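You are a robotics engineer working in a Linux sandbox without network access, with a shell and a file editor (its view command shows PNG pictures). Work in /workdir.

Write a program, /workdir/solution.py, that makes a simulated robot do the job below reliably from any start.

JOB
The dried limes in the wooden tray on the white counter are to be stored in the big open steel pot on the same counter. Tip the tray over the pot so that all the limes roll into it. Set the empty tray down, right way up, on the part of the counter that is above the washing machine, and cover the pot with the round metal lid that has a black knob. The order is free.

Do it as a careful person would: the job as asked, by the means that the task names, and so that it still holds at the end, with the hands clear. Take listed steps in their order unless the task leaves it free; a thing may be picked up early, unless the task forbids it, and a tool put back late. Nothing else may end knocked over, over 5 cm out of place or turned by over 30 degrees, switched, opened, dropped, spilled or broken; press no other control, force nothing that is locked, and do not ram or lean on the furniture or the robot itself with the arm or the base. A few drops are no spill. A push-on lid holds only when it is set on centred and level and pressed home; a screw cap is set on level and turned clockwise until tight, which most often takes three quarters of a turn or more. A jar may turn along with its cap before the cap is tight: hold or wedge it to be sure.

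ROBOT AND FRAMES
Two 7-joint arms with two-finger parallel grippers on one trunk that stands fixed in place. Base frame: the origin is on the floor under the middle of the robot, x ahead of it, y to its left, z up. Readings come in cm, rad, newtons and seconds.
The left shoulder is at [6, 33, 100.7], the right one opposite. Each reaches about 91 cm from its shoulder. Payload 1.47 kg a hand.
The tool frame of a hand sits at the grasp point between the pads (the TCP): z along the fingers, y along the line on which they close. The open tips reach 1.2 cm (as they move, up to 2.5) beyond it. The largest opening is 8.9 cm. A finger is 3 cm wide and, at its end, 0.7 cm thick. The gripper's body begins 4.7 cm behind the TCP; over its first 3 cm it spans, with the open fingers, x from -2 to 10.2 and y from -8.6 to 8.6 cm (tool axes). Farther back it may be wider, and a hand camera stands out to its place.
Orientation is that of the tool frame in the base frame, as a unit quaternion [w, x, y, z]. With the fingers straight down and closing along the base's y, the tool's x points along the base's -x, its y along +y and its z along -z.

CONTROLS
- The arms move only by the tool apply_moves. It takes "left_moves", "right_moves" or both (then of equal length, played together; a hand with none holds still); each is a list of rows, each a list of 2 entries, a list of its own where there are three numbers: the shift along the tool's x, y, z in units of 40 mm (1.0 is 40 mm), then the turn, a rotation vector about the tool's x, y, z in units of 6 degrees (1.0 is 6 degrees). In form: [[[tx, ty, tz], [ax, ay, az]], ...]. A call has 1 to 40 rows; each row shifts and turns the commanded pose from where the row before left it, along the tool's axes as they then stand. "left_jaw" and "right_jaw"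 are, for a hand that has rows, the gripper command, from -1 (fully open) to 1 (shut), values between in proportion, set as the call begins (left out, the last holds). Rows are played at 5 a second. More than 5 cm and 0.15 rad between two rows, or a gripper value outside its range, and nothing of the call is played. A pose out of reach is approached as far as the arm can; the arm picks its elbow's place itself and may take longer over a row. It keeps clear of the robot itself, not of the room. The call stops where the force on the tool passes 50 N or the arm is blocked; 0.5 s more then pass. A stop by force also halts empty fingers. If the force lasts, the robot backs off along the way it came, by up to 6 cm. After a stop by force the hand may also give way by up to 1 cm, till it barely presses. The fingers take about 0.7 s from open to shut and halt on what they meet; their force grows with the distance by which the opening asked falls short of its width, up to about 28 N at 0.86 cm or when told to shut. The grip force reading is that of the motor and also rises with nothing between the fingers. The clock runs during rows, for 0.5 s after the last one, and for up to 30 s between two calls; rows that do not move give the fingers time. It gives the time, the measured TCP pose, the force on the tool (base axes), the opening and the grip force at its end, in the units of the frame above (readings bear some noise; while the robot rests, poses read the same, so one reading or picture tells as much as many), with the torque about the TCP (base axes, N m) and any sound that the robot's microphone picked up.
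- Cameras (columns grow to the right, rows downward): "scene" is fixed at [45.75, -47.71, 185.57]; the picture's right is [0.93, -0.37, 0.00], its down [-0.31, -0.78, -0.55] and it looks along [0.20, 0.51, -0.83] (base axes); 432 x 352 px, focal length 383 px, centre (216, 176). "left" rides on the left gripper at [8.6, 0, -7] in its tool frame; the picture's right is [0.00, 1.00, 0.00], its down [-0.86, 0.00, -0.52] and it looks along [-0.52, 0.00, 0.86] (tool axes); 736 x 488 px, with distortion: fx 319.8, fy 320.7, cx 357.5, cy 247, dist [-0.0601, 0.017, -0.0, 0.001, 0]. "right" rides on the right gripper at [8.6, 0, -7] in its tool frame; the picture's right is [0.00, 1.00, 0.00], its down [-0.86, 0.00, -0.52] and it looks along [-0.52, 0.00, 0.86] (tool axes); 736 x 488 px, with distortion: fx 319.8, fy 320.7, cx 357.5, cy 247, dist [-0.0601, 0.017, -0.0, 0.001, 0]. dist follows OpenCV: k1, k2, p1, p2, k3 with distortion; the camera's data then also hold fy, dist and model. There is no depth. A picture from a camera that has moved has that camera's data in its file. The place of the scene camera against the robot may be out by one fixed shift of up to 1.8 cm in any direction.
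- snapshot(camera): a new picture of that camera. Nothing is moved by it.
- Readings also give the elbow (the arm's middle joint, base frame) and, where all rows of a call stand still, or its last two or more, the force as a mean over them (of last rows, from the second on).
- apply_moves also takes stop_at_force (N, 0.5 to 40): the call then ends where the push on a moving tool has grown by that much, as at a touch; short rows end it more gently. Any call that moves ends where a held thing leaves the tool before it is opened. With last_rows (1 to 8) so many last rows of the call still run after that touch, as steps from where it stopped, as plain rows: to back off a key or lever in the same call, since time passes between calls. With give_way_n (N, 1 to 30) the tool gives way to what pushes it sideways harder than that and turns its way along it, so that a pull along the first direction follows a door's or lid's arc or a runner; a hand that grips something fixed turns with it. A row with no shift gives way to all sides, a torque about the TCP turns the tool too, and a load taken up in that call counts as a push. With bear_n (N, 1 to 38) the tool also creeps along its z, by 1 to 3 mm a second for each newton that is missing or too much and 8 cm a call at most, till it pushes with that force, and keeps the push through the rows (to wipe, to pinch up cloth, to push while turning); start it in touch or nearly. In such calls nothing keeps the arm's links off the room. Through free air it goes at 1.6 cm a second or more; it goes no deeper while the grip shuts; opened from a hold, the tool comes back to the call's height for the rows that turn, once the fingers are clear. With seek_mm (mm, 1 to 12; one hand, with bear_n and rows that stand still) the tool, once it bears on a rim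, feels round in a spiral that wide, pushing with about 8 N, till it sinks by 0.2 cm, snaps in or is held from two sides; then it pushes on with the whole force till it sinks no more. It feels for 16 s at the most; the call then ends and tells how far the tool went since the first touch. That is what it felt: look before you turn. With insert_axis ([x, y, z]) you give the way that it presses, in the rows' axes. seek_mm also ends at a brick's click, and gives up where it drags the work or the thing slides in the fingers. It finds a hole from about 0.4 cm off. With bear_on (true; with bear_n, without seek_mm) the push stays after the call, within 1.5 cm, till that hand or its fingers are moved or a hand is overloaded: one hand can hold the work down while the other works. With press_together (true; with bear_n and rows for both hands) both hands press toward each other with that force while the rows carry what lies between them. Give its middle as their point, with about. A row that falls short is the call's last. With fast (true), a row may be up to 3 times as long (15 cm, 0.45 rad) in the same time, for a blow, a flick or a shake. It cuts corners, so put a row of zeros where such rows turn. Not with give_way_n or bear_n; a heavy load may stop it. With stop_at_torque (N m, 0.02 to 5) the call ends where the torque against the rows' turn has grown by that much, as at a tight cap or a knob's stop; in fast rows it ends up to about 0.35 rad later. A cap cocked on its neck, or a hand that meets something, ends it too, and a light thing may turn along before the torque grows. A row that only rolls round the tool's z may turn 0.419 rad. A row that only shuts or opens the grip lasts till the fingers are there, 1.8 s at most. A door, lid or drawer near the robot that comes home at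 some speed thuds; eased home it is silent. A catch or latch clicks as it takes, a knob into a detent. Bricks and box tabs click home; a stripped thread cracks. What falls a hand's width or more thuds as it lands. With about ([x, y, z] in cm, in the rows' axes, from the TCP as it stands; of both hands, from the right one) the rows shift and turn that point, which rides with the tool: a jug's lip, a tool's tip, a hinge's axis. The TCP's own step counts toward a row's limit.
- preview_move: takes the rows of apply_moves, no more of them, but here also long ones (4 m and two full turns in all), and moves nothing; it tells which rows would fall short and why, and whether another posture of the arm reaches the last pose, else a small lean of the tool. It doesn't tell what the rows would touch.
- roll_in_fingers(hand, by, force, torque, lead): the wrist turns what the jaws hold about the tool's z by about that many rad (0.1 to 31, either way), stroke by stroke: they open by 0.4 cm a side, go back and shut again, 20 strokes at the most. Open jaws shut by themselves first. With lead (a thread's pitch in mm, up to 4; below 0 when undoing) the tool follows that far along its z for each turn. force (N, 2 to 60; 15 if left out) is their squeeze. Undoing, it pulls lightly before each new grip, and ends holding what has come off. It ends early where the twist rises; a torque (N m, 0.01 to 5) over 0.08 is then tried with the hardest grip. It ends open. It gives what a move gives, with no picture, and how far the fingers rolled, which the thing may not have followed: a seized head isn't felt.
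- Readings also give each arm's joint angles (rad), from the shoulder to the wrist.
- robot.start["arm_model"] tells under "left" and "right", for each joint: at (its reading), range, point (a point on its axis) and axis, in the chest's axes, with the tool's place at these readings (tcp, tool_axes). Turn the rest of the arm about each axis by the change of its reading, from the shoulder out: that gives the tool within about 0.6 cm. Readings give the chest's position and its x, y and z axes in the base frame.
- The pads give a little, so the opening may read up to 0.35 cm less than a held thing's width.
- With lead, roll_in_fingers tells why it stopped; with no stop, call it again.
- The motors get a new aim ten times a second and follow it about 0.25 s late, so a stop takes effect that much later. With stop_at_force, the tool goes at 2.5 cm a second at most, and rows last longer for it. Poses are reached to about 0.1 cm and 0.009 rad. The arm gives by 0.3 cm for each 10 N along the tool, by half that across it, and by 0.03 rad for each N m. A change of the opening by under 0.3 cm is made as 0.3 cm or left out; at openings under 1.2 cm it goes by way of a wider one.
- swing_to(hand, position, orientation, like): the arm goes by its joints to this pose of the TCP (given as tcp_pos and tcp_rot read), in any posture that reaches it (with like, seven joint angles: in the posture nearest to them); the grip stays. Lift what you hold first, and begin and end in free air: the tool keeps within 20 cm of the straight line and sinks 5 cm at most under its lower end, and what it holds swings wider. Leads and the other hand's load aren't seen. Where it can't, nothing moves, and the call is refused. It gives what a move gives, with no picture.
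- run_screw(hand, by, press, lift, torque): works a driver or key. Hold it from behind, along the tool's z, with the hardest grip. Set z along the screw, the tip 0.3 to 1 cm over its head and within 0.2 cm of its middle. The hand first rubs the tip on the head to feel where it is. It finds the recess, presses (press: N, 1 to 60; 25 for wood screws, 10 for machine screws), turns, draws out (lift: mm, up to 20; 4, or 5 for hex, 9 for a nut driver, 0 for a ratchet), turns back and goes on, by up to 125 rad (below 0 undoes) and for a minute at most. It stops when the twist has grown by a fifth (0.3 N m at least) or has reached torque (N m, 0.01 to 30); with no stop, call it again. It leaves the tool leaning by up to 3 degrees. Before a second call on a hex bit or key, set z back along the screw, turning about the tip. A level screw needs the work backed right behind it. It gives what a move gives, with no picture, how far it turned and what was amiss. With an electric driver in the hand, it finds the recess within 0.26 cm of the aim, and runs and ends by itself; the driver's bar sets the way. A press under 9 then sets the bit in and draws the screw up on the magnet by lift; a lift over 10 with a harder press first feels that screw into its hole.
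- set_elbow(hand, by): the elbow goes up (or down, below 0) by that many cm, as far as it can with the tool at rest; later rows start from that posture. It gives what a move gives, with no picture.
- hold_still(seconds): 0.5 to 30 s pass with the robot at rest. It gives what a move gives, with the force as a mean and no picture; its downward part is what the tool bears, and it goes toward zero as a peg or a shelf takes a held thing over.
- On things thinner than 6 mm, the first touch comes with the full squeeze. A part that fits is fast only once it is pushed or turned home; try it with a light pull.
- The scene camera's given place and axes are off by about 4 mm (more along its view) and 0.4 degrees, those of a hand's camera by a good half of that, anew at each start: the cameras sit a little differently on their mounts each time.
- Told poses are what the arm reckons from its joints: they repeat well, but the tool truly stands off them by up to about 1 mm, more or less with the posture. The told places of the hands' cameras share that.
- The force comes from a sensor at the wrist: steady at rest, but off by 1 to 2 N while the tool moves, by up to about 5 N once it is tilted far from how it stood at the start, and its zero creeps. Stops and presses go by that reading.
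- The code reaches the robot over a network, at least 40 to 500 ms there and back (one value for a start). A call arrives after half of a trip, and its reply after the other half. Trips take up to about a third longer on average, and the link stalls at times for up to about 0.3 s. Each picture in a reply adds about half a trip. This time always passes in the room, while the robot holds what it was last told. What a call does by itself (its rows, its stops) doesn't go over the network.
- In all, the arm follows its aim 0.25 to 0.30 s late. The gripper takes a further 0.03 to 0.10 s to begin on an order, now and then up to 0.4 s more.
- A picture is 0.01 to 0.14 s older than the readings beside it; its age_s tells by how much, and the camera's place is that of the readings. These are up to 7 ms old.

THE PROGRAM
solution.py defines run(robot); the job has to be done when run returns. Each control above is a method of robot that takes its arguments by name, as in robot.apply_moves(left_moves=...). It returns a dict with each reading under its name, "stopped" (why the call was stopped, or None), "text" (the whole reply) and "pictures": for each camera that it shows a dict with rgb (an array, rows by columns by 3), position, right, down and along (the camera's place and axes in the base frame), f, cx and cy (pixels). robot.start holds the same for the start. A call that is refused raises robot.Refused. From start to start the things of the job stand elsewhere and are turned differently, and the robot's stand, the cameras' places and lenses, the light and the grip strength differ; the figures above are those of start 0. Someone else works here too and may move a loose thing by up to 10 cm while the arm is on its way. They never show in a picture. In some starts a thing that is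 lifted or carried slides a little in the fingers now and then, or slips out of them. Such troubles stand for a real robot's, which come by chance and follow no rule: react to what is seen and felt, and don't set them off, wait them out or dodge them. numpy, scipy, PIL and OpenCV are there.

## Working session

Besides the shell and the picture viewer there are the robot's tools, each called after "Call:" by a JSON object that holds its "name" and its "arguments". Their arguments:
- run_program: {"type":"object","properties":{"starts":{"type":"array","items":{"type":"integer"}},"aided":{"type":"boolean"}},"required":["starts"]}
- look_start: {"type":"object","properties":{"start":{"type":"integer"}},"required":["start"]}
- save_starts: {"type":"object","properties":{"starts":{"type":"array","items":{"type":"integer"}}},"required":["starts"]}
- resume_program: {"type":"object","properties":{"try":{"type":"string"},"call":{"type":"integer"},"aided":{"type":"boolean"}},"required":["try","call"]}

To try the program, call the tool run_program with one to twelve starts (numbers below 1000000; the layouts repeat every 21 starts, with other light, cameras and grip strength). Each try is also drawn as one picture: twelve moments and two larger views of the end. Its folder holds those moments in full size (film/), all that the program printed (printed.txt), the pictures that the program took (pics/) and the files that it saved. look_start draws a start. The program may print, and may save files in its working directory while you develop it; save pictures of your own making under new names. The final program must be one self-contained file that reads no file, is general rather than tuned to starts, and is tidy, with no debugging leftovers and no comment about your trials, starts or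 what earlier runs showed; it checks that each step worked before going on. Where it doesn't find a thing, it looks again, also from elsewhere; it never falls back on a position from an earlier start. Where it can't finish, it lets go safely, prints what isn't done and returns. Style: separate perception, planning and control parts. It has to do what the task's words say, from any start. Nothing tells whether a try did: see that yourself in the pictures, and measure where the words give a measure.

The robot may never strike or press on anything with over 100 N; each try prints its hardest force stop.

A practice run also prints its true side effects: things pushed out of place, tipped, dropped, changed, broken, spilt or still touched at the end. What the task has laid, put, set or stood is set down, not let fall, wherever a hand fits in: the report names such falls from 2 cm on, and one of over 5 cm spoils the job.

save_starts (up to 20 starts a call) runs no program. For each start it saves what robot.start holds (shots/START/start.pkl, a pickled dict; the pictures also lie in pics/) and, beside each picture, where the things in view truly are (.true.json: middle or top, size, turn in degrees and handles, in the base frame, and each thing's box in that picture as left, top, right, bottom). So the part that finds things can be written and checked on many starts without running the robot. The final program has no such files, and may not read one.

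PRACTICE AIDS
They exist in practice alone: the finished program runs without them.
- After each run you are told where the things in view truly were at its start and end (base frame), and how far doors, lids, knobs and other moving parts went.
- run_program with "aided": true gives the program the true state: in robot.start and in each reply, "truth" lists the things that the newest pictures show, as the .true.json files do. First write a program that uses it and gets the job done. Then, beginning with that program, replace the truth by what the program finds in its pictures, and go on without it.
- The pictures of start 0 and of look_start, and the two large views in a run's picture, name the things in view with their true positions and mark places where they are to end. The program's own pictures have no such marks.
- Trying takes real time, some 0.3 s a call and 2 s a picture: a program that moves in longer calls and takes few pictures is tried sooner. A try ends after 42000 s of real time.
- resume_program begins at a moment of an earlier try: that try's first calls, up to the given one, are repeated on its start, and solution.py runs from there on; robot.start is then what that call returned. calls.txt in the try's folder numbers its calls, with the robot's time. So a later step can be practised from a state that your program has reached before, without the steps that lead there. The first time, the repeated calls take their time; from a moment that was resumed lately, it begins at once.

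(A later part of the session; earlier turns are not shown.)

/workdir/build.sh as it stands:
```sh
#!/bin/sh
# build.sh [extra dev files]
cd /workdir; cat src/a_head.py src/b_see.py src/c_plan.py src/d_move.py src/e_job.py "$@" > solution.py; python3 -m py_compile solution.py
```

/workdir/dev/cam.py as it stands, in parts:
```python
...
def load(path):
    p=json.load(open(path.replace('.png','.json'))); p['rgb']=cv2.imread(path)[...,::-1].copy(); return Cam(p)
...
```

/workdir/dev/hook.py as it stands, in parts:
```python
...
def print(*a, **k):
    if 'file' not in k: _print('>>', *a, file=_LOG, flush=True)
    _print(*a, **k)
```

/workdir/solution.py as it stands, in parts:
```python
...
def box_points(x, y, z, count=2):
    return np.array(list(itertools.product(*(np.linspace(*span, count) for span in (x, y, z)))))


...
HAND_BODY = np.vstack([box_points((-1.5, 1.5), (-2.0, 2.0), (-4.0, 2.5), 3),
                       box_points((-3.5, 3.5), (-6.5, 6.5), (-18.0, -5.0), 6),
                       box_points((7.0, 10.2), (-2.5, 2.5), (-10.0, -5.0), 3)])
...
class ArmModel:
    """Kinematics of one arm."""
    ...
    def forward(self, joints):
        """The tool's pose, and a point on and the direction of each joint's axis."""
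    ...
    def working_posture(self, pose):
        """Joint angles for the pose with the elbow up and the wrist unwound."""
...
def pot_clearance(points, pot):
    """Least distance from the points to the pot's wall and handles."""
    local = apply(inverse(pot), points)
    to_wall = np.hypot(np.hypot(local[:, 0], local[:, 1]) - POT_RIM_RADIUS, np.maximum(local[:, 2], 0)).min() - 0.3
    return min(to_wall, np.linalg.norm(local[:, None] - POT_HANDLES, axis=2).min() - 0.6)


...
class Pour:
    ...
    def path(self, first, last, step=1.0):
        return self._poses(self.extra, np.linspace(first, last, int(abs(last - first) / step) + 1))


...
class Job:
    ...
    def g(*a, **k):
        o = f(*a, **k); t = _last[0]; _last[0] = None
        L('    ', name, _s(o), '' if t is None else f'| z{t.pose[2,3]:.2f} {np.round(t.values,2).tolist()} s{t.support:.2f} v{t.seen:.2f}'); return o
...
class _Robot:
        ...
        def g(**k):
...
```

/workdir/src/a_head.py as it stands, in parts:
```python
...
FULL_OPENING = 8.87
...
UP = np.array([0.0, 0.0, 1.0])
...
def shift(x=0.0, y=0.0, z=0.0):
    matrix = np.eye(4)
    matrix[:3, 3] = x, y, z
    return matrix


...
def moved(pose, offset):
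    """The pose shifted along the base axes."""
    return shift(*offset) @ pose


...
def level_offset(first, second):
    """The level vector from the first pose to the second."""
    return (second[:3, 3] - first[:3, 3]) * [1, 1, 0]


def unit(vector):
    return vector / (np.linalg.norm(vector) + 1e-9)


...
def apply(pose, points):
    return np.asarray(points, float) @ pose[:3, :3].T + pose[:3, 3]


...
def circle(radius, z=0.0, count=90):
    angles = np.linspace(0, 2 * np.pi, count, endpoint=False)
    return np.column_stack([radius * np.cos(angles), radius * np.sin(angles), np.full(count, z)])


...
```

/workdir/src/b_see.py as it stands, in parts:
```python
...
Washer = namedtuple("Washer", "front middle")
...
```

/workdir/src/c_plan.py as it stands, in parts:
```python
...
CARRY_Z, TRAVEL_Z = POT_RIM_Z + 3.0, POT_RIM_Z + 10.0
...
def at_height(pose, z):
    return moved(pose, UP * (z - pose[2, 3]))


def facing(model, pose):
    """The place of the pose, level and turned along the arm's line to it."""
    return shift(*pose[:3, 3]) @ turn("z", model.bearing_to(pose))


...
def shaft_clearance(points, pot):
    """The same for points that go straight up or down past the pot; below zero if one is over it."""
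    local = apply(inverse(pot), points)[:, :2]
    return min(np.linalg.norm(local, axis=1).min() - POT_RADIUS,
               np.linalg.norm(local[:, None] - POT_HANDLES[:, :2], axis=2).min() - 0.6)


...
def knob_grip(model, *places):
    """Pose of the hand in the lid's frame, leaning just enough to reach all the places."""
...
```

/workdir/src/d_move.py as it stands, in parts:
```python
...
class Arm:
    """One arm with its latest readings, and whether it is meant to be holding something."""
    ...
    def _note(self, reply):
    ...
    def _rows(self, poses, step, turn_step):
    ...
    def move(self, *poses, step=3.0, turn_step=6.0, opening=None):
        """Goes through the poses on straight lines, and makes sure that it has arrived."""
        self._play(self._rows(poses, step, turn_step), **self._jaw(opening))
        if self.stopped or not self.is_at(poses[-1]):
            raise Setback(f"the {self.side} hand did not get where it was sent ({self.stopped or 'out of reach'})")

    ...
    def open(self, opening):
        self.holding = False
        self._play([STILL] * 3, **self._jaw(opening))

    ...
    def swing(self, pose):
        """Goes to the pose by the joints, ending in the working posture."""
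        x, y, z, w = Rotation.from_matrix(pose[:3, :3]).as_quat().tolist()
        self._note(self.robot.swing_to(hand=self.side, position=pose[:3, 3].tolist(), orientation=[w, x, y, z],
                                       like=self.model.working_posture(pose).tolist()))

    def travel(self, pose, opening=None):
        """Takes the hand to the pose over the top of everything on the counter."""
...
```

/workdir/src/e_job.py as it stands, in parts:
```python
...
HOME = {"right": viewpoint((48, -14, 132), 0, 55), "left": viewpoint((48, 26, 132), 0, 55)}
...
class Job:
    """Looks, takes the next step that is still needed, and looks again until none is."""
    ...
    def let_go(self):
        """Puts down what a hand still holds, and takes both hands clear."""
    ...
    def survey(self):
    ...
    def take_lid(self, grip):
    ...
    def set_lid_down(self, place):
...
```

```bash
cd /workdir && grep " q " runs/019_start3/log.txt | sed -E 's/ f \[[^]]*\]//' | cut -c1-130
```

```text
1 swing r 0 t 4.2 [48.79, -13.98, 120.94] q -0.1 -0.7 0.5 2.3 -0.1 0.5 0.5 w 8.87  
2 swing l 0 t 8.0 [48.78, 26.03, 120.92] q -0.0 -0.8 0.2 2.4 -0.0 0.5 0.2 w 8.87  
5 apply r 13 right_jaw=-1.00 t 12.6 [59.78, -33.81, 123.18] q 1.6 -1.3 -1.2 1.9 0.1 0.8 -1.2 w 8.87  
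6 apply l 14 left_jaw=0.50 t 16.8 [70.52, 40.99, 99.91] q -0.1 0.3 -0.1 1.7 0.1 0.7 -0.2 w 2.16  
8 apply l 2 t 18.3 [70.54, 41.14, 95.34] q -0.1 0.3 -0.1 1.8 0.2 0.6 -0.2 w 2.16  
9 apply l 11 stop_at_force=4.00 t 21.6 [70.52, 41.13, 90.89] q -0.1 0.4 -0.1 1.8 0.2 0.5 -0.3 w 2.16 stopped in row 11 (left hand)
10 apply l 5 left_jaw=1.00 t 23.5 [70.52, 41.12, 90.88] q -0.1 0.4 -0.1 1.8 0.2 0.5 -0.3 w 0.27  
11 apply l 4 t 25.3 [70.48, 41.16, 92.36] q -0.1 0.4 -0.1 1.8 0.2 0.5 -0.3 w 0.32  
12 apply l 12 t 29.3 [70.53, 41.19, 106.81] q -0.1 0.3 -0.1 1.6 0.1 0.9 -0.2 w 0.32  
14 apply l 33 t 37.8 [73.18, 24.52, 118.73] q 0.5 0.4 -0.2 1.2 -0.9 1.3 0.9 w 0.32  
16 apply l 40 t 47.0 [70.93, 9.45, 121.57] q 0.9 0.3 -0.3 1.7 -2.1 1.2 1.4 w 0.32  
17 apply l 26 t 53.0 [60.85, 3.15, 117.08] q 1.1 0.5 -0.4 2.1 -2.5 1.8 1.7 w 0.32  
18 apply l 3 t 54.4 [60.86, 3.17, 117.1] q 1.1 0.5 -0.4 2.1 -2.5 1.8 1.7 w 0.32  
19 apply l 32 t 61.6 [68.6, 32.43, 108.75] q 0.3 0.3 -0.2 1.5 -0.3 1.1 0.9 w 0.32  
20 apply l 12 t 64.8 [60.22, 24.46, 108.21] q 0.5 0.4 -0.2 1.3 -0.3 1.6 1.9 w 0.32  
22 apply l 1 t 66.2 [60.24, 24.07, 107.99] q 0.5 0.4 -0.2 1.3 -0.4 1.6 1.9 w 0.32  
23 apply l 10 t 69.0 [60.3, 24.28, 93.5] q 0.5 0.4 -0.2 1.7 -0.4 1.3 2.0 w 0.32  
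24 apply l 11 stop_at_force=6.00 t 71.5 [60.41, 24.28, 90.87] q 0.5 0.4 -0.2 1.7 -0.4 1.2 2.0 w 0.32 stopped in row 9 (left hand):
25 apply l 3 left_jaw=0.50 t 73.1 [60.32, 24.22, 90.88] q 0.5 0.4 -0.2 1.7 -0.4 1.2 2.0 w 2.19  
26 apply l 3 t 74.5 [60.29, 24.24, 96.84] q 0.5 0.4 -0.2 1.6 -0.4 1.3 2.0 w 2.19  
27 apply l 5 t 76.3 [60.23, 24.27, 110.51] q 0.5 0.4 -0.2 1.2 -0.3 1.7 1.8 w 2.19  
28 apply l 17 left_jaw=-1.00 t 80.6 [60.67, 24.41, 108.78] q 0.5 -0.2 -0.3 2.1 -0.3 0.6 0.4 w 8.87  
30 apply r 13 right_jaw=-1.00 t 84.5 [48.8, -13.9, 120.89] q -0.1 -0.7 0.5 2.3 -0.1 0.5 0.5 w 8.87  
31 apply l 1 t 85.5 [60.66, 24.33, 110.48] q 0.5 -0.2 -0.3 2.1 -0.3 0.6 0.4 w 8.87  
32 apply l 6 left_jaw=-1.00 t 87.4 [48.8, 25.94, 120.87] q 0.4 -0.7 -0.1 2.4 -0.6 0.6 0.6 w 8.87  
35 apply r 8 right_jaw=-1.00 t 90.7 [68.17, -4.12, 117.13] q -0.1 0.2 0.6 1.8 -0.2 0.3 0.2 w 8.87  
37 apply r 12 right_jaw=-1.00 t 94.3 [59.52, -23.34, 100.7] q 0.7 -0.1 -0.4 2.6 0.3 -0.3 -0.3 w 8.87  
39 apply r 3 right_jaw=-0.47 t 96.2 [65.36, -22.26, 96.16] q 0.7 0.2 -0.6 2.4 -0.4 -0.4 0.4 w 6.48  
40 apply r 7 stop_at_force=5.00 t 98.4 [65.29, -22.32, 93.18] q 0.7 0.3 -0.6 2.4 -0.4 -0.5 0.4 w 6.48  
41 apply r 5 right_jaw=1.00 t 100.5 [65.32, -22.24, 93.19] q 0.7 0.3 -0.6 2.4 -0.4 -0.5 0.4 w 3.72  
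42 apply r 4 t 102.2 [65.32, -22.23, 94.71] q 0.7 0.3 -0.6 2.4 -0.4 -0.4 0.4 w 3.72  
43 apply r 12 t 106.8 [65.17, -22.74, 109.1] q 0.2 -0.1 0.0 2.3 0.0 -0.0 -0.0 w 3.72  
45 apply r 16 t 111.1 [76.48, 0.26, 109.21] q 0.3 0.5 0.1 1.5 -0.2 0.2 0.2 w 3.72  
47 apply r 1 t 112.4 [76.71, -0.22, 108.66] q 0.3 0.5 0.1 1.5 -0.2 0.2 0.1 w 3.72  
48 apply r 14 stop_at_force=8.00 t 115.9 [76.64, -0.26, 106.19] q 0.3 0.5 0.1 1.5 -0.2 0.1 0.2 w 3.72 stopped in row 14 (right han
49 apply r 3 right_jaw=-0.47 t 118.5 [76.69, -0.4, 106.19] q 0.3 0.5 0.1 1.5 -0.2 0.1 0.2 w 6.56  
50 apply r 2 t 119.6 [76.72, -0.48, 110.25] q 0.3 0.5 0.2 1.5 -0.2 0.2 0.1 w 6.56  
51 apply r 11 right_jaw=-1.00 t 122.7 [48.66, -13.85, 120.96] q 0.5 -0.6 0.0 2.3 -0.7 0.7 0.9 w 8.84  
```

```bash
cd /workdir && cat > dev/x2.py <<'EOF'
def run(robot):
    R=Arm(robot,'right'); last={}
    note=R._note
    def _n(r): note(r); last['q']=r['right_joint angles']; last['e']=r['right_elbow']; last['t']=r['t']
    R._note=_n
    q=lambda:' '.join(f'{a:.1f}' for a in last['q'])
    rng=np.random.default_rng(1)
    f=open('log.txt','w')
    for i in range(14):
        pot=[shift(82,5,100.5),shift(77,0,100.5),shift(77,10,100.5)][i%3]
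        lid=facing(R.model,shift(rng.uniform(62,80),rng.uniform(-32,-22),87.5)); grip=knob_grip(R.model,lid,pot)
        for mode in (0,1):
            try:
                R.travel(HOME['right']); R.swing(HOME['right'])
                R.travel(moved(facing(R.model, pot) @ shift(-9.5) @ grip, UP * 11))
                R.travel(lid@grip@shift(3,0,-9))
                R.move(moved(lid@grip,UP*3)); R.move(lid@grip,step=.5)
                a=q()
                if mode: R._note(robot.set_elbow(hand='right',by=20))
                b=q()
                R.move(moved(R.pose,UP*1.5),step=.5);R.move(moved(R.pose,UP*14.5),step=1.4)
                goal=at_height(facing(R.model,pot),CARRY_Z)@grip
                t=robot.preview_move(right_moves=R._rows([goal,moved(goal,-UP*3)],1.6,6))['text']
                print(i,mode,lid[:2,3].round(),a,'|',b if mode else '','|',q(),'SHORT' if 'short' in t else 'ok',file=f,flush=True)
            except Exception as e: print(i,mode,'ERR',str(e)[:80],q(),file=f,flush=True)
    print(t[:200])
EOF
./build.sh dev/x2.py
```

```text
(no output)
```

Call:
{"name": "resume_program", "arguments": {"try": "019_start3", "call": 53}}

```text
start 3: the program ran to its end; ended at 706 s after 292 calls; force stops 0; side effects: none; picture: runs/020_start3/film.png
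truly, at the start (base frame, cm): dried lime tray middle [71.0, 28.0, 89.5], turned 0.0 degrees; festive pot middle [77.0, 0.0, 94.0], turned 0.0 degrees; dried lime middle [78.0, 36.8, 89.0], turned 179.0 degrees; dried lime middle [69.0, 36.3, 88.8], turned 74.0 degrees; dried lime middle [63.6, 38.0, 89.1], turned -167.0 degrees; dried lime middle [73.8, 31.8, 89.1], turned 144.0 degrees; dried lime middle [69.6, 31.4, 88.8], turned -17.0 degrees; dried lime middle [64.3, 33.9, 88.8], turned 133.0 degrees; dried lime middle [78.0, 27.5, 89.3], turned 171.0 degrees; dried lime middle [73.8, 28.3, 89.1], turned -108.0 degrees; dried lime middle [69.0, 28.1, 89.3], turned -174.0 degrees; dried lime middle [63.7, 27.1, 88.9], turned 157.0 degrees; dried lime middle [77.7, 23.2, 89.3], turned -6.0 degrees; dried lime middle [72.1, 23.4, 88.9], turned -91.0 degrees; dried lime middle [69.6, 23.4, 88.8], turned -140.0 degrees; dried lime middle [64.2, 24.2, 88.9], turned -179.0 degrees
truly, at the end (base frame, cm): dried lime tray middle [73.8, 24.7, 89.5], turned 90.0 degrees; festive pot middle [77.0, 0.0, 94.0], turned 0.0 degrees; dried lime middle [74.5, 8.2, 88.9], turned -171.0 degrees; dried lime middle [81.4, -3.4, 89.2], turned 150.0 degrees; dried lime middle [71.6, -0.7, 89.2], turned 22.0 degrees; dried lime middle [73.7, -8.0, 89.0], turned 112.0 degrees; dried lime middle [77.3, -0.4, 89.1], turned -126.0 degrees; dried lime middle [76.7, -4.2, 89.2], turned -154.0 degrees; dried lime middle [68.3, 1.7, 89.5], turned 69.0 degrees; dried lime middle [69.0, -2.5, 89.3], turned 126.0 degrees; dried lime middle [76.5, -8.7, 89.4], turned 112.0 degrees; dried lime middle [71.3, 4.9, 88.9], turned 2.0 degrees; dried lime middle [69.7, -5.3, 89.2], turned 175.0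 degrees; dried lime middle [72.8, -5.2, 89.5], turned -22.0 degrees; dried lime middle [75.4, -2.7, 90.5], turned -143.0 degrees; dried lime middle [70.4, 2.0, 89.4], turned -60.0 degrees
every row is in reach
```

```bash
cd /workdir && cat runs/020_start3/log.txt
```

```text
0 0 [ 71. -22.] 0.3 0.4 -0.2 2.2 -0.2 -0.5 0.2 |  | -0.1 0.1 0.2 2.1 -0.3 -0.1 0.2 ok
0 1 [ 71. -22.] 0.2 0.4 -0.1 2.2 -0.0 -0.5 0.1 | 0.2 0.4 -0.1 2.2 -0.0 -0.5 0.1 | 0.1 0.1 0.0 2.1 -0.1 -0.1 0.0 ok
1 0 [ 65. -23.] 0.6 0.3 -0.6 2.4 -0.3 -0.5 0.3 |  | -0.1 -0.1 0.3 2.3 0.2 -0.0 -0.2 ok
1 1 [ 65. -23.] 0.6 0.3 -0.5 2.4 -0.3 -0.5 0.3 | 0.6 0.3 -0.5 2.4 -0.3 -0.5 0.3 | 0.1 -0.1 0.1 2.3 0.1 -0.0 -0.1 ok
2 0 [ 68. -28.] 0.7 0.4 -0.8 2.3 -0.6 -0.5 0.7 |  | -0.7 -0.1 0.8 2.2 0.3 0.0 -0.2 ok
2 1 [ 68. -28.] 0.5 0.3 -0.5 2.3 -0.3 -0.5 0.4 | 0.5 0.3 -0.5 2.3 -0.3 -0.5 0.4 | -0.5 -0.1 0.6 2.2 0.2 0.0 -0.2 ok
3 0 [ 77. -28.] 0.5 0.6 -0.6 1.9 -0.6 -0.5 0.8 |  | -0.3 0.3 0.4 1.8 -0.7 -0.0 0.6 ok
3 1 [ 77. -28.] 0.6 0.7 -0.8 1.9 -0.7 -0.5 1.0 | 0.3 0.6 -0.4 2.0 -0.4 -0.5 0.5 | -0.2 0.3 0.2 1.9 -0.5 -0.0 0.5 ok
4 0 [ 72. -32.] -0.1 0.4 0.2 2.2 0.2 -0.4 -0.2 |  | 0.2 0.1 -0.2 2.1 0.1 0.0 -0.1 ok
4 1 [ 72. -32.] -0.1 0.4 0.2 2.2 0.2 -0.4 -0.2 | -0.1 0.4 0.2 2.2 0.2 -0.4 -0.2 | 0.4 0.1 -0.3 2.1 0.1 0.0 -0.1 ok
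5 0 [ 76. -27.] 0.3 0.5 -0.3 2.0 -0.4 -0.3 0.5 |  | -0.3 0.2 0.4 1.9 -0.4 0.1 0.3 ok
5 1 [ 76. -27.] 0.3 0.5 -0.4 2.0 -0.6 -0.4 0.7 | 0.3 0.5 -0.4 2.0 -0.6 -0.4 0.7 | -0.3 0.2 0.4 1.9 -0.5 0.1 0.4 ok
6 0 [ 68. -24.] 0.7 0.4 -0.7 2.3 -0.4 -0.6 0.5 |  | 0.4 -0.0 -0.3 2.2 0.1 -0.1 -0.1 ok
6 1 [ 68. -24.] 0.7 0.4 -0.6 2.3 -0.3 -0.6 0.4 | 0.5 0.4 -0.4 2.3 -0.2 -0.6 0.3 | 0.5 -0.0 -0.4 2.2 -0.2 -0.1 0.2 ok
7 0 [ 67. -27.] 0.3 0.3 -0.2 2.4 -0.2 -0.5 0.2 |  | 0.2 -0.0 -0.1 2.2 -0.0 -0.0 0.0 ok
7 1 [ 67. -27.] 0.3 0.3 -0.2 2.4 -0.1 -0.5 0.2 | 0.3 0.3 -0.2 2.4 -0.1 -0.5 0.2 | -0.0 -0.0 0.1 2.2 -0.0 0.0 0.0 ok
8 0 [ 64. -28.] 0.6 0.2 -0.6 2.5 -0.3 -0.5 0.3 |  | -0.3 -0.1 0.4 2.3 0.4 0.0 -0.3 ok
8 1 [ 64. -28.] 0.7 0.3 -0.7 2.5 -0.3 -0.5 0.4 | 0.7 0.3 -0.7 2.5 -0.3 -0.5 0.4 | -0.2 -0.1 0.4 2.3 0.4 0.0 -0.3 ok
9 0 [ 66. -29.] 0.6 0.3 -0.7 2.4 -0.3 -0.6 0.4 |  | -0.2 -0.1 0.3 2.3 0.6 -0.1 -0.5 ok
9 1 [ 66. -29.] 0.6 0.4 -0.7 2.4 -0.3 -0.6 0.4 | 0.3 0.3 -0.3 2.4 -0.1 -0.6 0.1 | -0.0 -0.1 0.1 2.3 0.2 -0.1 -0.2 ok
10 0 [ 76. -29.] 0.2 0.5 -0.2 2.0 -0.2 -0.3 0.3 |  | -0.1 0.2 0.1 1.9 -0.2 0.1 0.2 ok
10 1 [ 76. -29.] 0.1 0.5 -0.1 2.0 -0.2 -0.3 0.2 | 0.1 0.5 -0.1 2.0 -0.2 -0.3 0.2 | -0.1 0.2 0.2 1.9 -0.2 0.1 0.2 ok
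11 0 [ 71. -22.] -0.2 0.4 0.5 2.2 0.5 -0.4 -0.5 |  | 0.8 0.1 -0.6 2.1 0.3 0.0 -0.2 ok
11 1 [ 71. -22.] -0.2 0.4 0.5 2.2 0.5 -0.4 -0.5 | -0.2 0.4 0.5 2.2 0.5 -0.4 -0.5 | 0.7 0.1 -0.5 2.1 0.3 0.0 -0.2 ok
12 0 [ 79. -25.] 0.5 0.7 -0.6 1.8 -0.8 -0.4 1.0 |  | -0.4 0.4 0.5 1.7 -0.8 0.1 0.7 ok
12 1 [ 79. -25.] 0.5 0.7 -0.6 1.8 -0.7 -0.5 1.0 | 0.2 0.6 -0.2 1.9 -0.2 -0.4 0.3 | 0.0 0.3 0.1 1.8 -0.2 -0.0 0.2 ok
13 0 [ 72. -29.] -0.1 0.4 0.2 2.2 0.2 -0.4 -0.3 |  | 0.3 0.1 -0.2 2.1 0.2 0.0 -0.1 ok
13 1 [ 72. -29.] -0.1 0.4 0.2 2.2 0.2 -0.4 -0.3 | -0.1 0.4 0.2 2.2 0.2 -0.4 -0.3 | 0.3 0.1 -0.3 2.1 0.1 0.0 -0.1 ok
```

```bash
cd /workdir && grep -n "snap left.*tray\|stop_at_force=5" runs/017_start7/log.txt | cut -c1-60 | sed -n 8,16p; cat > dev/x2.py <<'EOF'
def run(robot):
    job=Job(robot); R=job.right; last={}
    note=R._note
    def _n(r): last['q']=r['right_joint angles']; note(r)
    R._note=_n
    last['q']=robot.start['right_joint angles']
    q=lambda:' '.join(f'{a:.1f}' for a in last['q'])
    rng=np.random.default_rng(1)
    f=open('log.txt','w')
    print('start',q(),file=f)
    job.washer=Washer(58.5,5); job.views={'a':1}
    job.survey()
    for i in range(10):
        try:
            R.travel(HOME['right'],opening=FULL_OPENING)
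            h=q()
            if i: R.swing(HOME['right'])
            grip=knob_grip(R.model,job.lid,job.pot)
            R.travel(moved(facing(R.model, job.pot) @ shift(-9.5) @ grip, UP * 11))
            a=q()
            sh=R.shut; got={}
            def shut(*k): got['g']=q(); return sh(*k)
            R.shut=shut
            job.take_lid(grip); R.shut=sh
            goal=at_height(facing(R.model,job.pot),CARRY_Z)@job.lid_grip
            t=robot.preview_move(right_moves=R._rows([goal,moved(goal,-UP*3)],1.6,6))['text']
            print(i,job.lid[:2,3].round(),'H',h,'| I',a,'| G',got['g'],'| L',q(),'SHORT' if 'short' in t else 'ok',file=f,flush=True)
            while True:
                p=shift(rng.uniform(68,78),rng.uniform(-22,-14),87.5)
                if shaft_clearance(apply(p,circle(11.9)),job.pot)>0.8: break
            job.set_lid_down(p); job.lid=p
        except Exception as e:
            print(i,'ERR',str(e)[:80],q(),file=f,flush=True); job.let_go(); job.survey()
EOF
./build.sh dev/x2.py
```

```text
128:81 snap left ('tray', [78.7, 29.6, 89.5], 90.0, 0) (' po
144:88 apply r 7 stop_at_force=5.00 t 206.6 [75.85, -17.28, 
148:92 snap left ('tray', [78.7, 29.6, 89.5], 90.0, 0) (' po
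161:102 snap left ('tray', [78.7, 29.6, 89.5], 90.0, 0) (' p
177:109 apply r 7 stop_at_force=5.00 t 244.1 [76.19, -17.36,
181:113 snap left ('tray', [78.7, 29.6, 89.5], 90.0, 0) (' p
194:123 snap left ('tray', [78.7, 29.6, 89.5], 90.0, 0) (' p
210:130 apply r 7 stop_at_force=5.00 t 281.1 [76.27, -17.3, 
214:134 snap left ('tray', [78.7, 29.6, 89.5], 90.0, 0) (' p
```

Call:
{"name": "resume_program", "arguments": {"try": "017_start7", "call": 103}}

```text
start 7: the program ran to its end; ended at 570 s after 179 calls; force stops 0; side effects: none; picture: runs/021_start7/film.png
truly, at the start (base frame, cm): dried lime tray middle [76.0, 33.0, 89.5], turned 0.0 degrees; festive pot middle [82.0, 5.0, 94.0], turned 0.0 degrees; dried lime middle [83.0, 41.8, 89.0], turned 179.0 degrees; dried lime middle [74.0, 41.3, 88.8], turned 74.0 degrees; dried lime middle [68.6, 43.0, 89.1], turned -167.0 degrees; dried lime middle [78.8, 36.8, 89.1], turned 144.0 degrees; dried lime middle [74.6, 36.4, 88.8], turned -17.0 degrees; dried lime middle [69.3, 38.9, 88.8], turned 133.0 degrees; dried lime middle [83.0, 32.5, 89.3], turned 171.0 degrees; dried lime middle [78.8, 33.3, 89.1], turned -108.0 degrees; dried lime middle [74.0, 33.1, 89.3], turned -174.0 degrees; dried lime middle [68.7, 32.1, 88.9], turned 157.0 degrees; dried lime middle [82.7, 28.2, 89.3], turned -6.0 degrees; dried lime middle [77.1, 28.4, 88.9], turned -91.0 degrees; dried lime middle [74.6, 28.4, 88.8], turned -140.0 degrees; dried lime middle [69.2, 29.2, 88.9], turned -179.0 degrees
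truly, at the end (base frame, cm): dried lime tray middle [78.7, 29.6, 89.5], turned 90.0 degrees; festive pot middle [82.0, 5.0, 94.0], turned 0.0 degrees; dried lime middle [87.6, 1.0, 89.2], turned 102.0 degrees; dried lime middle [83.6, 6.4, 89.1], turned -71.0 degrees; dried lime middle [78.8, -3.5, 89.2], turned -143.0 degrees; dried lime middle [76.5, -1.6, 88.9], turned 145.0 degrees; dried lime middle [76.2, 2.2, 89.7], turned -83.0 degrees; dried lime middle [84.7, -2.8, 89.3], turned -170.0 degrees; dried lime middle [78.9, 0.0, 88.9], turned 162.0 degrees; dried lime middle [80.3, 5.7, 88.9], turned -20.0 degrees; dried lime middle [83.7, 3.2, 88.9], turned -24.0 degrees; dried lime middle [81.5, -2.9, 88.8], turned 105.0 degrees; dried lime middle [81.7, -0.2, 89.2], turned -113.0 degrees; dried lime middle [79.6, 2.9, 89.3], turned 1.0 degrees; counter above the washer top [84.0, 13.0, 87.5], turned 0.0 degrees; festive pot lid middle [68.2, -17.8, 89.9], turned 91.0 degrees
```

```bash
cd /workdir && cat runs/021_start7/log.txt
```

```text
start -0.1 -0.7 0.5 2.3 -0.1 0.5 0.5
0 [ 77. -17.] H -0.1 -0.7 0.5 2.3 -0.1 0.5 0.5 | I -0.2 0.5 0.8 1.5 -0.8 0.3 0.5 | G -0.3 0.6 0.5 1.6 -2.3 0.1 2.0 | L 0.6 0.6 -0.8 1.3 -2.1 -0.5 2.3 SHORT
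1 [ 71. -19.] H -0.2 -0.7 0.6 2.3 -0.0 0.5 0.4 | I -0.1 0.5 0.7 1.5 -0.7 0.3 0.5 | G 0.3 0.4 -0.1 2.2 -0.1 -0.5 0.1 | L 0.1 0.1 0.1 2.1 -0.1 -0.1 0.1 ok
2 [ 77. -19.] H 0.5 -0.6 0.1 2.3 -0.7 0.7 0.9 | I -0.1 0.5 0.7 1.5 -0.7 0.3 0.5 | G 0.7 0.7 -0.7 1.9 -0.8 -0.5 1.0 | L -0.4 0.3 0.6 1.8 -0.9 0.0 0.7 ok
3 [ 73. -22.] H -0.2 -0.7 0.6 2.3 0.1 0.5 0.4 | I -0.1 0.5 0.7 1.5 -0.7 0.3 0.5 | G -0.2 0.5 0.4 2.1 0.4 -0.5 -0.5 | L 0.5 0.2 -0.2 2.0 0.5 -0.1 -0.4 ok
4 [ 71. -19.] H 1.0 -0.6 -0.3 2.2 -1.0 0.9 1.1 | I -0.1 0.4 0.7 1.5 -0.7 0.3 0.5 | G 0.4 0.4 -0.2 2.2 -0.2 -0.5 0.2 | L 0.1 0.1 0.1 2.1 -0.2 -0.1 0.2 ok
5 [ 69. -19.] H 0.1 -0.6 0.4 2.3 -0.3 0.6 0.6 | I -0.1 0.5 0.7 1.5 -0.7 0.3 0.5 | G 0.8 0.5 -0.8 2.2 -0.5 -0.6 0.7 | L -0.5 0.1 0.6 2.1 -0.5 -0.1 0.4 ok
6 [ 70. -20.] H -0.3 -0.8 0.7 2.3 0.2 0.5 0.3 | I -0.1 0.5 0.7 1.5 -0.7 0.3 0.5 | G 0.4 0.4 -0.2 2.2 -0.2 -0.5 0.2 | L 0.0 0.1 0.2 2.1 -0.2 -0.1 0.2 ok
7 [ 76. -20.] H 0.4 -0.6 0.1 2.3 -0.6 0.6 0.9 | I -0.1 0.4 0.7 1.5 -0.7 0.3 0.5 | G 0.7 0.7 -0.8 1.9 -0.8 -0.6 1.0 | L -0.3 0.3 0.5 1.8 -0.9 0.0 0.7 ok
8 [ 73. -20.] H -0.2 -0.7 0.6 2.3 0.0 0.5 0.4 | I -0.1 0.5 0.7 1.5 -0.7 0.3 0.5 | G 0.1 0.5 0.2 2.1 0.2 -0.5 -0.2 | L 0.4 0.2 -0.1 2.0 0.2 -0.1 -0.2 ok
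9 [ 73. -21.] H 0.7 -0.6 -0.1 2.3 -0.8 0.8 1.0 | I -0.1 0.4 0.7 1.5 -0.7 0.3 0.5 | G -0.2 0.5 0.5 2.1 0.4 -0.5 -0.5 | L 0.5 0.2 -0.3 2.0 0.6 -0.1 -0.5 ok
```

```bash
cd /workdir && cat > dev/x2.py <<'EOF'
def run(robot):
    R=Arm(robot,'right'); last={}
    note=R._note
    def _n(r): note(r); last['q']=r['right_joint angles']; last['e']=r['right_elbow']; last['t']=r['t']
    R._note=_n
    q=lambda:' '.join(f'{a:.1f}' for a in last['q'])
    rng=np.random.default_rng(2)
    f=open('log.txt','w')
    for i in range(45):
        pot=[shift(82,5,100.5),shift(77,0,100.5),shift(77,10,100.5),shift(84,rng.uniform(-3,12),100.5),shift(72,rng.uniform(-5,12),100.5)][i%5]
        lid=facing(R.model,shift(rng.uniform(62,84),rng.uniform(-34,-12) if i%2 else rng.uniform(-20,-12),87.5)); grip=knob_grip(R.model,lid,pot)
        try:
            R.travel(HOME['right'])
            R.travel(moved(facing(R.model, pot) @ shift(-9.5) @ grip, UP * 11))
            pre=lid@grip@shift(3,0,-9)
            R.travel(at_height(pre,118)); a=q()
            R.swing(pre); b=q()
            R.move(moved(lid@grip,UP*3)); R.move(lid@grip,step=.5)
            R.move(moved(R.pose,UP*1.5),step=.5);aside=moved(R.pose,unit(level_offset(pot,lid))*rng.choice([0,0,1,3]));R.move(aside,moved(aside,UP*14.5),step=1.4); c=q()
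            goal=at_height(facing(R.model,pot),CARRY_Z)@grip
            R.move(goal,step=1.6)
            t=robot.preview_move(right_moves=R._rows([moved(goal,-UP*3)],.6,6))['text']
            print(i,lid[:2,3].round(),a,'|',b,'|',c,'|',q(),'SHORT' if 'short' in t else 'ok',file=f,flush=True)
        except Exception as e: print(i,lid[:2,3].round(),pot[:2,3].round(),'ERR',str(e)[:80],a,'|',b,'|',c,'|',q(),file=f,flush=True)
EOF
./build.sh dev/x2.py
```

```text
(no output)
```

Call:
{"name": "resume_program", "arguments": {"try": "017_start6", "call": 66}}

```text
start 6: the program ran to its end; ended at 1233 s after 491 calls; force stops 0; side effects: none; picture: runs/022_start6/film.png
truly, at the start (base frame, cm): dried lime tray middle [71.0, 38.0, 89.5], turned 0.0 degrees; festive pot middle [77.0, 10.0, 94.0], turned 0.0 degrees; dried lime middle [78.0, 46.8, 89.0], turned 179.0 degrees; dried lime middle [69.0, 46.3, 88.8], turned 74.0 degrees; dried lime middle [63.6, 48.0, 89.1], turned -167.0 degrees; dried lime middle [73.8, 41.8, 89.1], turned 144.0 degrees; dried lime middle [69.6, 41.4, 88.8], turned -17.0 degrees; dried lime middle [64.3, 43.9, 88.8], turned 133.0 degrees; dried lime middle [78.0, 37.5, 89.3], turned 171.0 degrees; dried lime middle [73.8, 38.3, 89.1], turned -108.0 degrees; dried lime middle [69.0, 38.1, 89.3], turned -174.0 degrees; dried lime middle [63.7, 37.1, 88.9], turned 157.0 degrees; dried lime middle [77.7, 33.2, 89.3], turned -6.0 degrees; dried lime middle [72.1, 33.4, 88.9], turned -91.0 degrees; dried lime middle [69.6, 33.4, 88.8], turned -140.0 degrees; dried lime middle [64.2, 34.2, 88.9], turned -179.0 degrees
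truly, at the end (base frame, cm): dried lime tray middle [73.7, 33.8, 89.5], turned 89.0 degrees; festive pot middle [77.0, 10.0, 94.0], turned 0.0 degrees; dried lime middle [70.1, 9.2, 89.0], turned 91.0 degrees; dried lime middle [72.7, 7.1, 89.1], turned 63.0 degrees; dried lime middle [76.8, 5.7, 89.0], turned 55.0 degrees; dried lime middle [75.7, 3.2, 89.8], turned -102.0 degrees; dried lime middle [73.5, 15.4, 88.8], turned -166.0 degrees; dried lime middle [72.7, 12.8, 89.4], turned -139.0 degrees; dried lime middle [76.3, 1.1, 89.4], turned 145.0 degrees; dried lime middle [72.4, 2.3, 89.3], turned 178.0 degrees; dried lime middle [69.5, 5.7, 88.9], turned -146.0 degrees; dried lime middle [81.3, 11.3, 89.2], turned -31.0 degrees; dried lime middle [70.2, 14.0, 89.3], turned -101.0 degrees; dried lime middle [81.9, 2.7, 88.7], turned -168.0 degrees; dried lime middle [72.7, 10.1, 88.8], turned 144.0 degrees; dried lime middle [73.1, 4.9, 89.1], turned -7.0 degrees
```

```bash
cd /workdir && grep -c " ok" runs/022_start6/log.txt; grep -v " ok" runs/022_start6/log.txt; head -5 runs/022_start6/log.txt; python3 - <<'EOF'
import numpy as np
Q=[]
for l in open('/workdir/runs/022_start6/log.txt'):
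    if ' ok' in l:
        p=l.split(']')[1].replace('ok','').split('|'); Q.append([[float(x) for x in s.split()] for s in p])
Q=np.array(Q); print(Q.min(0)); print(Q.max(0))
EOF
```

```text
44
2 [ 65. -17.] [77. 10.] ERR the right hand did not get where it was sent (stopped in row 12 (right hand): th 0.8 -0.3 -0.5 2.2 -0.4 0.3 0.3 | 0.2 -0.1 0.1 2.5 -0.0 -0.3 0.0 | 0.4 -0.2 -0.4 2.4 -0.3 0.0 0.2 | -0.5 0.0 0.6 2.2 -1.0 -0.1 0.9
0 [ 80. -19.] -1.8 -0.4 1.9 1.8 0.9 0.3 -0.7 | 0.1 0.3 0.1 2.1 0.2 -0.3 -0.2 | 0.3 0.4 -0.1 1.7 0.2 0.0 -0.2 | 0.5 0.8 -0.1 1.1 0.1 0.2 -0.1 ok
1 [ 63. -28.] 0.9 -0.6 -0.7 2.3 -0.9 0.5 0.6 | 0.1 -0.2 0.0 2.7 -0.0 -0.3 0.0 | 0.4 -0.2 -0.4 2.4 -0.3 0.0 0.2 | 0.5 0.5 -0.1 1.5 0.2 0.2 -0.1 ok
2 [ 65. -17.] [77. 10.] ERR the right hand did not get where it was sent (stopped in row 12 (right hand): th 0.8 -0.3 -0.5 2.2 -0.4 0.3 0.3 | 0.2 -0.1 0.1 2.5 -0.0 -0.3 0.0 | 0.4 -0.2 -0.4 2.4 -0.3 0.0 0.2 | -0.5 0.0 0.6 2.2 -1.0 -0.1 0.9
3 [ 83. -19.] -2.3 -0.3 2.5 1.7 0.6 0.1 -0.5 | 0.1 0.4 0.2 2.0 0.2 -0.4 -0.2 | 0.2 0.5 0.0 1.6 0.2 -0.1 -0.2 | 0.5 0.8 -0.1 1.1 0.1 0.2 -0.1 ok
4 [ 70. -16.] 1.6 -0.5 -1.2 2.0 -1.1 0.5 0.7 | 0.5 0.1 -0.2 2.4 -0.1 -0.3 0.1 | -0.3 0.1 0.5 2.1 -0.1 0.0 0.1 | 0.1 0.3 0.4 1.7 -0.5 0.1 0.3 ok
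[[-2.3 -0.6 -2.7  1.6 -1.2 -0.6 -0.7]
 [ 0.  -0.2 -0.2  1.9 -0.2 -1.1 -0.2]
 [-1.6 -0.2 -0.9  1.5 -1.2 -0.7 -0.4]
 [-0.2  0.3 -0.6  0.9 -1.3 -0.1 -0.5]]
[[ 2.5  0.6  2.5  2.5  0.9  0.5  1.2]
 [ 0.5  0.5  0.2  2.8  0.2 -0.1  0.2]
 [ 1.1  0.5  1.9  2.6  0.4  0.3  1. ]
 [ 1.   1.   1.1  1.8  0.8  0.5  0.8]]
```

```bash
cd /workdir && sed -n 64,104p runs/022_start6/calls.txt | tr '\n' ';'; cat > dev/x2.py <<'EOF'
def run(robot):
    print({k:v for k,v in robot.start.items() if k.startswith('right') or k in('stopped',)})
EOF
./build.sh dev/x2.py
```

```text
64 134.6 s apply_moves;65 134.7 s snapshot;66 134.9 s snapshot;67 137.7 s apply_moves;68 139.9 s apply_moves;69 143.0 s swing_to;70 144.3 s apply_moves;71 146.1 s apply_moves;72 147.5 s apply_moves;73 150.6 s apply_moves;74 154.5 s apply_moves;75 154.6 s preview_move;76 155.4 s apply_moves;77 159.6 s apply_moves;78 162.7 s apply_moves;79 165.3 s apply_moves;80 167.1 s swing_to;81 168.3 s apply_moves;82 170.4 s apply_moves;83 171.8 s apply_moves;84 174.8 s apply_moves;85 179.6 s apply_moves;86 179.7 s preview_move;87 180.6 s apply_moves;88 183.4 s apply_moves;89 186.2 s apply_moves;90 189.6 s apply_moves;91 191.1 s swing_to;92 192.3 s apply_moves;93 194.4 s apply_moves;94 195.8 s apply_moves;95 199.7 s apply_moves;96 202.3 s apply_moves;97 205.3 s apply_moves;98 208.4 s apply_moves;99 210.6 s apply_moves;100 214.1 s swing_to;101 216.1 s apply_moves;102 218.3 s apply_moves;103 219.8 s apply_moves;104 222.8 s apply_moves;
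```

Call:
{"name": "resume_program", "arguments": {"try": "022_start6", "call": 96}}

```text
start 6: the program ran to its end; ended at 202 s after 0 calls; force stops 0; side effects: none; picture: runs/023_start6/film.png
truly, at the start (base frame, cm): dried lime tray middle [71.0, 38.0, 89.5], turned 0.0 degrees; festive pot middle [77.0, 10.0, 94.0], turned 0.0 degrees; dried lime middle [78.0, 46.8, 89.0], turned 179.0 degrees; dried lime middle [69.0, 46.3, 88.8], turned 74.0 degrees; dried lime middle [63.6, 48.0, 89.1], turned -167.0 degrees; dried lime middle [73.8, 41.8, 89.1], turned 144.0 degrees; dried lime middle [69.6, 41.4, 88.8], turned -17.0 degrees; dried lime middle [64.3, 43.9, 88.8], turned 133.0 degrees; dried lime middle [78.0, 37.5, 89.3], turned 171.0 degrees; dried lime middle [73.8, 38.3, 89.1], turned -108.0 degrees; dried lime middle [69.0, 38.1, 89.3], turned -174.0 degrees; dried lime middle [63.7, 37.1, 88.9], turned 157.0 degrees; dried lime middle [77.7, 33.2, 89.3], turned -6.0 degrees; dried lime middle [72.1, 33.4, 88.9], turned -91.0 degrees; dried lime middle [69.6, 33.4, 88.8], turned -140.0 degrees; dried lime middle [64.2, 34.2, 88.9], turned -179.0 degrees
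truly, at the end (base frame, cm): dried lime tray middle [73.7, 33.8, 89.5], turned 89.0 degrees; festive pot middle [77.0, 10.0, 94.0], turned 0.0 degrees; festive pot lid middle [76.9, 10.0, 102.9], turned -165.0 degrees; washer power button middle [53.5, -13.5, 78.5], slid to -0.0 (shut 0.0, open 0.3); washer programme dial middle [52.1, -5.2, 76.1], turned to 0.0 degrees (shut 0.0, open 240.0); washer start button middle [53.5, -13.5, 73.5], slid to -0.0 (shut 0.0, open 0.3); boiler cold inlet cock middle [106.5, -19.5, 100.0], turned to 0.0 degrees (shut 90.0, open 0.0)
truly, parts that move: washer power button slides from 0 (shut) to 3 (open) mm: -0 at the start, -0 to -0 on the way, -0 at the end; boiler fill cock turns from 90 (shut) to 0 (open) degrees: 90 at the start, 90 to 90 on the way, 90 at the end; boiler cold inlet cock turns from 90 (shut) to 0 (open) degrees: 0 at the start, 0 to 0 on the way, 0 at the end; boiler drain cock turns from 90 (shut) to 0 (open) degrees: 90 at the start, 90 to 90 on the way, 90 at the end; washer start button slides from 0 (shut) to 3 (open) mm: -0 at the start, -0 to -0 on the way, -0 at the end; washer programme dial turns from 0 (shut) to 240 (open) degrees: 0 at the start, 0 to 0 on the way, 0 at the end; cutlery unit top drawer slides from 0 (shut) to 380 (open) mm: 0 at the start, 0 to 0 on the way, 0 at the end
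{'stopped': None, 'right_tcp_pos': [64.53, -17.48, 110.47], 'right_tcp_rot': [-0.056, 0.867, 0.115, 0.482], 'right_contact_force': [-0.2, -0.2, 0.2], 'right_moment': [0.0, 0.01, 0.01], 'right_gripper_width': 8.88, 'right_gripper_force': 0.0, 'right_joint angles': [-1.539, 0.267, 1.768, 2.122, -1.225, 0.136, 0.976], 'right_elbow': [11.41, -39.58, 129.2], "right joints allow a turn about the tool's z of": [2.967, -4.014]}
```

Call:
{"name": "resume_program", "arguments": {"try": "022_start6", "call": 95}}

```text
start 6: the program ran to its end; ended at 200 s after 0 calls; force stops 0; side effects: none; picture: runs/024_start6/film.png
truly, at the start (base frame, cm): dried lime tray middle [71.0, 38.0, 89.5], turned 0.0 degrees; festive pot middle [77.0, 10.0, 94.0], turned 0.0 degrees; dried lime middle [78.0, 46.8, 89.0], turned 179.0 degrees; dried lime middle [69.0, 46.3, 88.8], turned 74.0 degrees; dried lime middle [63.6, 48.0, 89.1], turned -167.0 degrees; dried lime middle [73.8, 41.8, 89.1], turned 144.0 degrees; dried lime middle [69.6, 41.4, 88.8], turned -17.0 degrees; dried lime middle [64.3, 43.9, 88.8], turned 133.0 degrees; dried lime middle [78.0, 37.5, 89.3], turned 171.0 degrees; dried lime middle [73.8, 38.3, 89.1], turned -108.0 degrees; dried lime middle [69.0, 38.1, 89.3], turned -174.0 degrees; dried lime middle [63.7, 37.1, 88.9], turned 157.0 degrees; dried lime middle [77.7, 33.2, 89.3], turned -6.0 degrees; dried lime middle [72.1, 33.4, 88.9], turned -91.0 degrees; dried lime middle [69.6, 33.4, 88.8], turned -140.0 degrees; dried lime middle [64.2, 34.2, 88.9], turned -179.0 degrees
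truly, at the end (base frame, cm): dried lime tray middle [73.7, 33.8, 89.5], turned 89.0 degrees; festive pot middle [77.0, 10.0, 94.0], turned 0.0 degrees; festive pot lid middle [76.9, 10.0, 102.9], turned -165.0 degrees; washer power button middle [53.5, -13.5, 78.5], slid to -0.0 (shut 0.0, open 0.3); washer start button middle [53.5, -13.5, 73.5], slid to -0.0 (shut 0.0, open 0.3); washer programme dial middle [52.1, -5.2, 76.1], turned to 0.0 degrees (shut 0.0, open 240.0); boiler cold inlet cock middle [106.5, -19.5, 100.0], turned to 0.0 degrees (shut 90.0, open 0.0); boiler fill cock middle [106.5, -3.0, 100.0], turned to 90.0 degrees (shut 90.0, open 0.0)
truly, parts that move: washer power button slides from 0 (shut) to 3 (open) mm: -0 at the start, -0 to -0 on the way, -0 at the end; boiler fill cock turns from 90 (shut) to 0 (open) degrees: 90 at the start, 90 to 90 on the way, 90 at the end; boiler cold inlet cock turns from 90 (shut) to 0 (open) degrees: 0 at the start, 0 to 0 on the way, 0 at the end; boiler drain cock turns from 90 (shut) to 0 (open) degrees: 90 at the start, 90 to 90 on the way, 90 at the end; washer start button slides from 0 (shut) to 3 (open) mm: -0 at the start, -0 to -0 on the way, -0 at the end; washer programme dial turns from 0 (shut) to 240 (open) degrees: 0 at the start, 0 to 0 on the way, 0 at the end; cutlery unit top drawer slides from 0 (shut) to 380 (open) mm: 0 at the start, 0 to 0 on the way, 0 at the end
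{'stopped': 'stopped in row 12 (right hand): the arm was blocked; the commanded pose is now the measured one', 'right_tcp_pos': [64.54, -17.57, 106.63], 'right_tcp_rot': [-0.055, 0.867, 0.115, 0.482], 'right_contact_force': [-0.3, -0.3, -0.1], 'right_moment': [0.02, -0.04, 0.02], 'right_gripper_width': 8.88, 'right_gripper_force': 0.0, 'right_joint angles': [-0.504, 0.005, 0.611, 2.208, -0.972, -0.141, 0.873], 'right_elbow': [11.41, -32.48, 130.0], "right joints allow a turn about the tool's z of": [4.189, -4.189]}
```

```bash
cd /workdir && ./build.sh && cat > dev/t_swing.py <<'EOF'
import sys,pickle; sys.path.insert(0,'/workdir')
from solution import *
st=pickle.load(open('shots/0/start.pkl','rb')); m=ArmModel(st,'right')
H=[np.array(h) for h in ([-0.1,-0.7,0.5,2.3,-0.1,0.5,0.5],[1.0,-0.6,-0.3,2.2,-1.0,0.9,1.1],[0.5,-0.6,0.1,2.3,-0.7,0.7,0.9])]
print(m.working_posture(HOME['right']).round(2))
hand=np.vstack([HAND_BODY,box_points((-1.5,1.5),(-8.6,8.6),(-4.7,-4.7),3),box_points((-1.5,1.5),(-5.2,5.2),(0,1.3),3)])
for pot,lids in (((82,5),[(68,-16),(77,-18),(84,-19),(62,-10)]),((77,0),[(65,-22),(76,-24),(62,-19),(70,-32)]),((77,10),[(65,-12),(76,-14)])):
  pot=shift(*pot,100.5)
  for l in lids:
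    lid=facing(m,shift(*l,87.5)); g=knob_grip(m,lid,pot); pre=lid@g@shift(3,0,-9); q1=m.working_posture(pre)
    out=[]
    for q0 in H:
        P=[m.forward(q0+(q1-q0)*s)[0] for s in np.linspace(0,1,30)]
        a,b=P[0][:3,3],P[-1][:3,3]; d=unit(b-a)
        dev=max(np.linalg.norm(np.cross(p[:3,3]-a,d)) for p in P)
        out.append((round(dev,1),round(min(pot_clearance(apply(p,hand),pot) for p in P),1),round(min(apply(p,hand)[:,2].min() for p in P),1)))
    print(pot[:2,3],l,q1.round(1),out, round(pot_clearance(apply(lid@g,hand),pot),1))
EOF
python3 dev/t_swing.py | sed 's/np.float64//g'
```

```text
[-0.1  -0.67  0.5   2.31 -0.12  0.55  0.52]
[82.  5.] (68, -16) [ 0.2  0.   0.1  2.5  0.  -0.4 -0. ] [((3.2), (15.0), (97.7)), ((9.4), (12.8), (97.7)), ((6.3), (13.5), (97.7))] 9.7
[82.  5.] (77, -18) [ 0.1  0.3  0.2  2.2  0.2 -0.3 -0.2] [((4.4), (10.3), (97.7)), ((10.6), (8.6), (97.7)), ((7.4), (9.2), (97.7))] 6.8
[82.  5.] (84, -19) [ 0.2  0.4  0.   1.9  0.  -0.2 -0. ] [((5.9), (8.6), (97.7)), ((10.0), (5.8), (97.7)), ((7.2), (6.7), (97.7))] 5.1
[82.  5.] (62, -10) [ 0.4 -0.1  0.   2.6 -0.  -0.4  0. ] [((2.9), (14.8), (97.7)), ((8.7), (13.9), (97.7)), ((5.6), (14.3), (97.7))] 10.0
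[77.  0.] (65, -22) [ 0.2 -0.1  0.   2.6  0.  -0.3  0. ] [((2.8), (12.8), (98.1)), ((8.3), (10.7), (98.1)), ((5.5), (11.4), (98.1))] 8.8
[77.  0.] (76, -24) [ 0.1  0.2  0.   2.2  0.1 -0.2 -0.1] [((4.1), (8.5), (98.1)), ((8.8), (5.7), (98.1)), ((6.3), (6.5), (98.1))] 5.4
[77.  0.] (62, -19) [ 0.3 -0.2 -0.   2.7  0.  -0.3 -0. ] [((2.6), (13.2), (98.1)), ((8.3), (11.0), (98.1)), ((5.4), (11.5), (98.1))] 8.7
[77.  0.] (70, -32) [ 0.   0.   0.   2.4  0.  -0.3 -0. ] [((3.7), (15.4), (98.1)), ((8.2), (11.2), (98.1)), ((6.1), (12.1), (98.1))] 14.3
[77. 10.] (65, -12) [ 0.3 -0.   0.1  2.5 -0.  -0.3  0. ] [((2.6), (14.2), (98.1)), ((7.9), (13.6), (98.1)), ((5.0), (13.9), (98.1))] 9.3
[77. 10.] (76, -14) [ 0.3  0.2  0.   2.1  0.1 -0.2 -0.1] [((4.1), (9.6), (98.1)), ((8.9), (8.0), (98.1)), ((6.0), (8.7), (98.1))] 6.4
```

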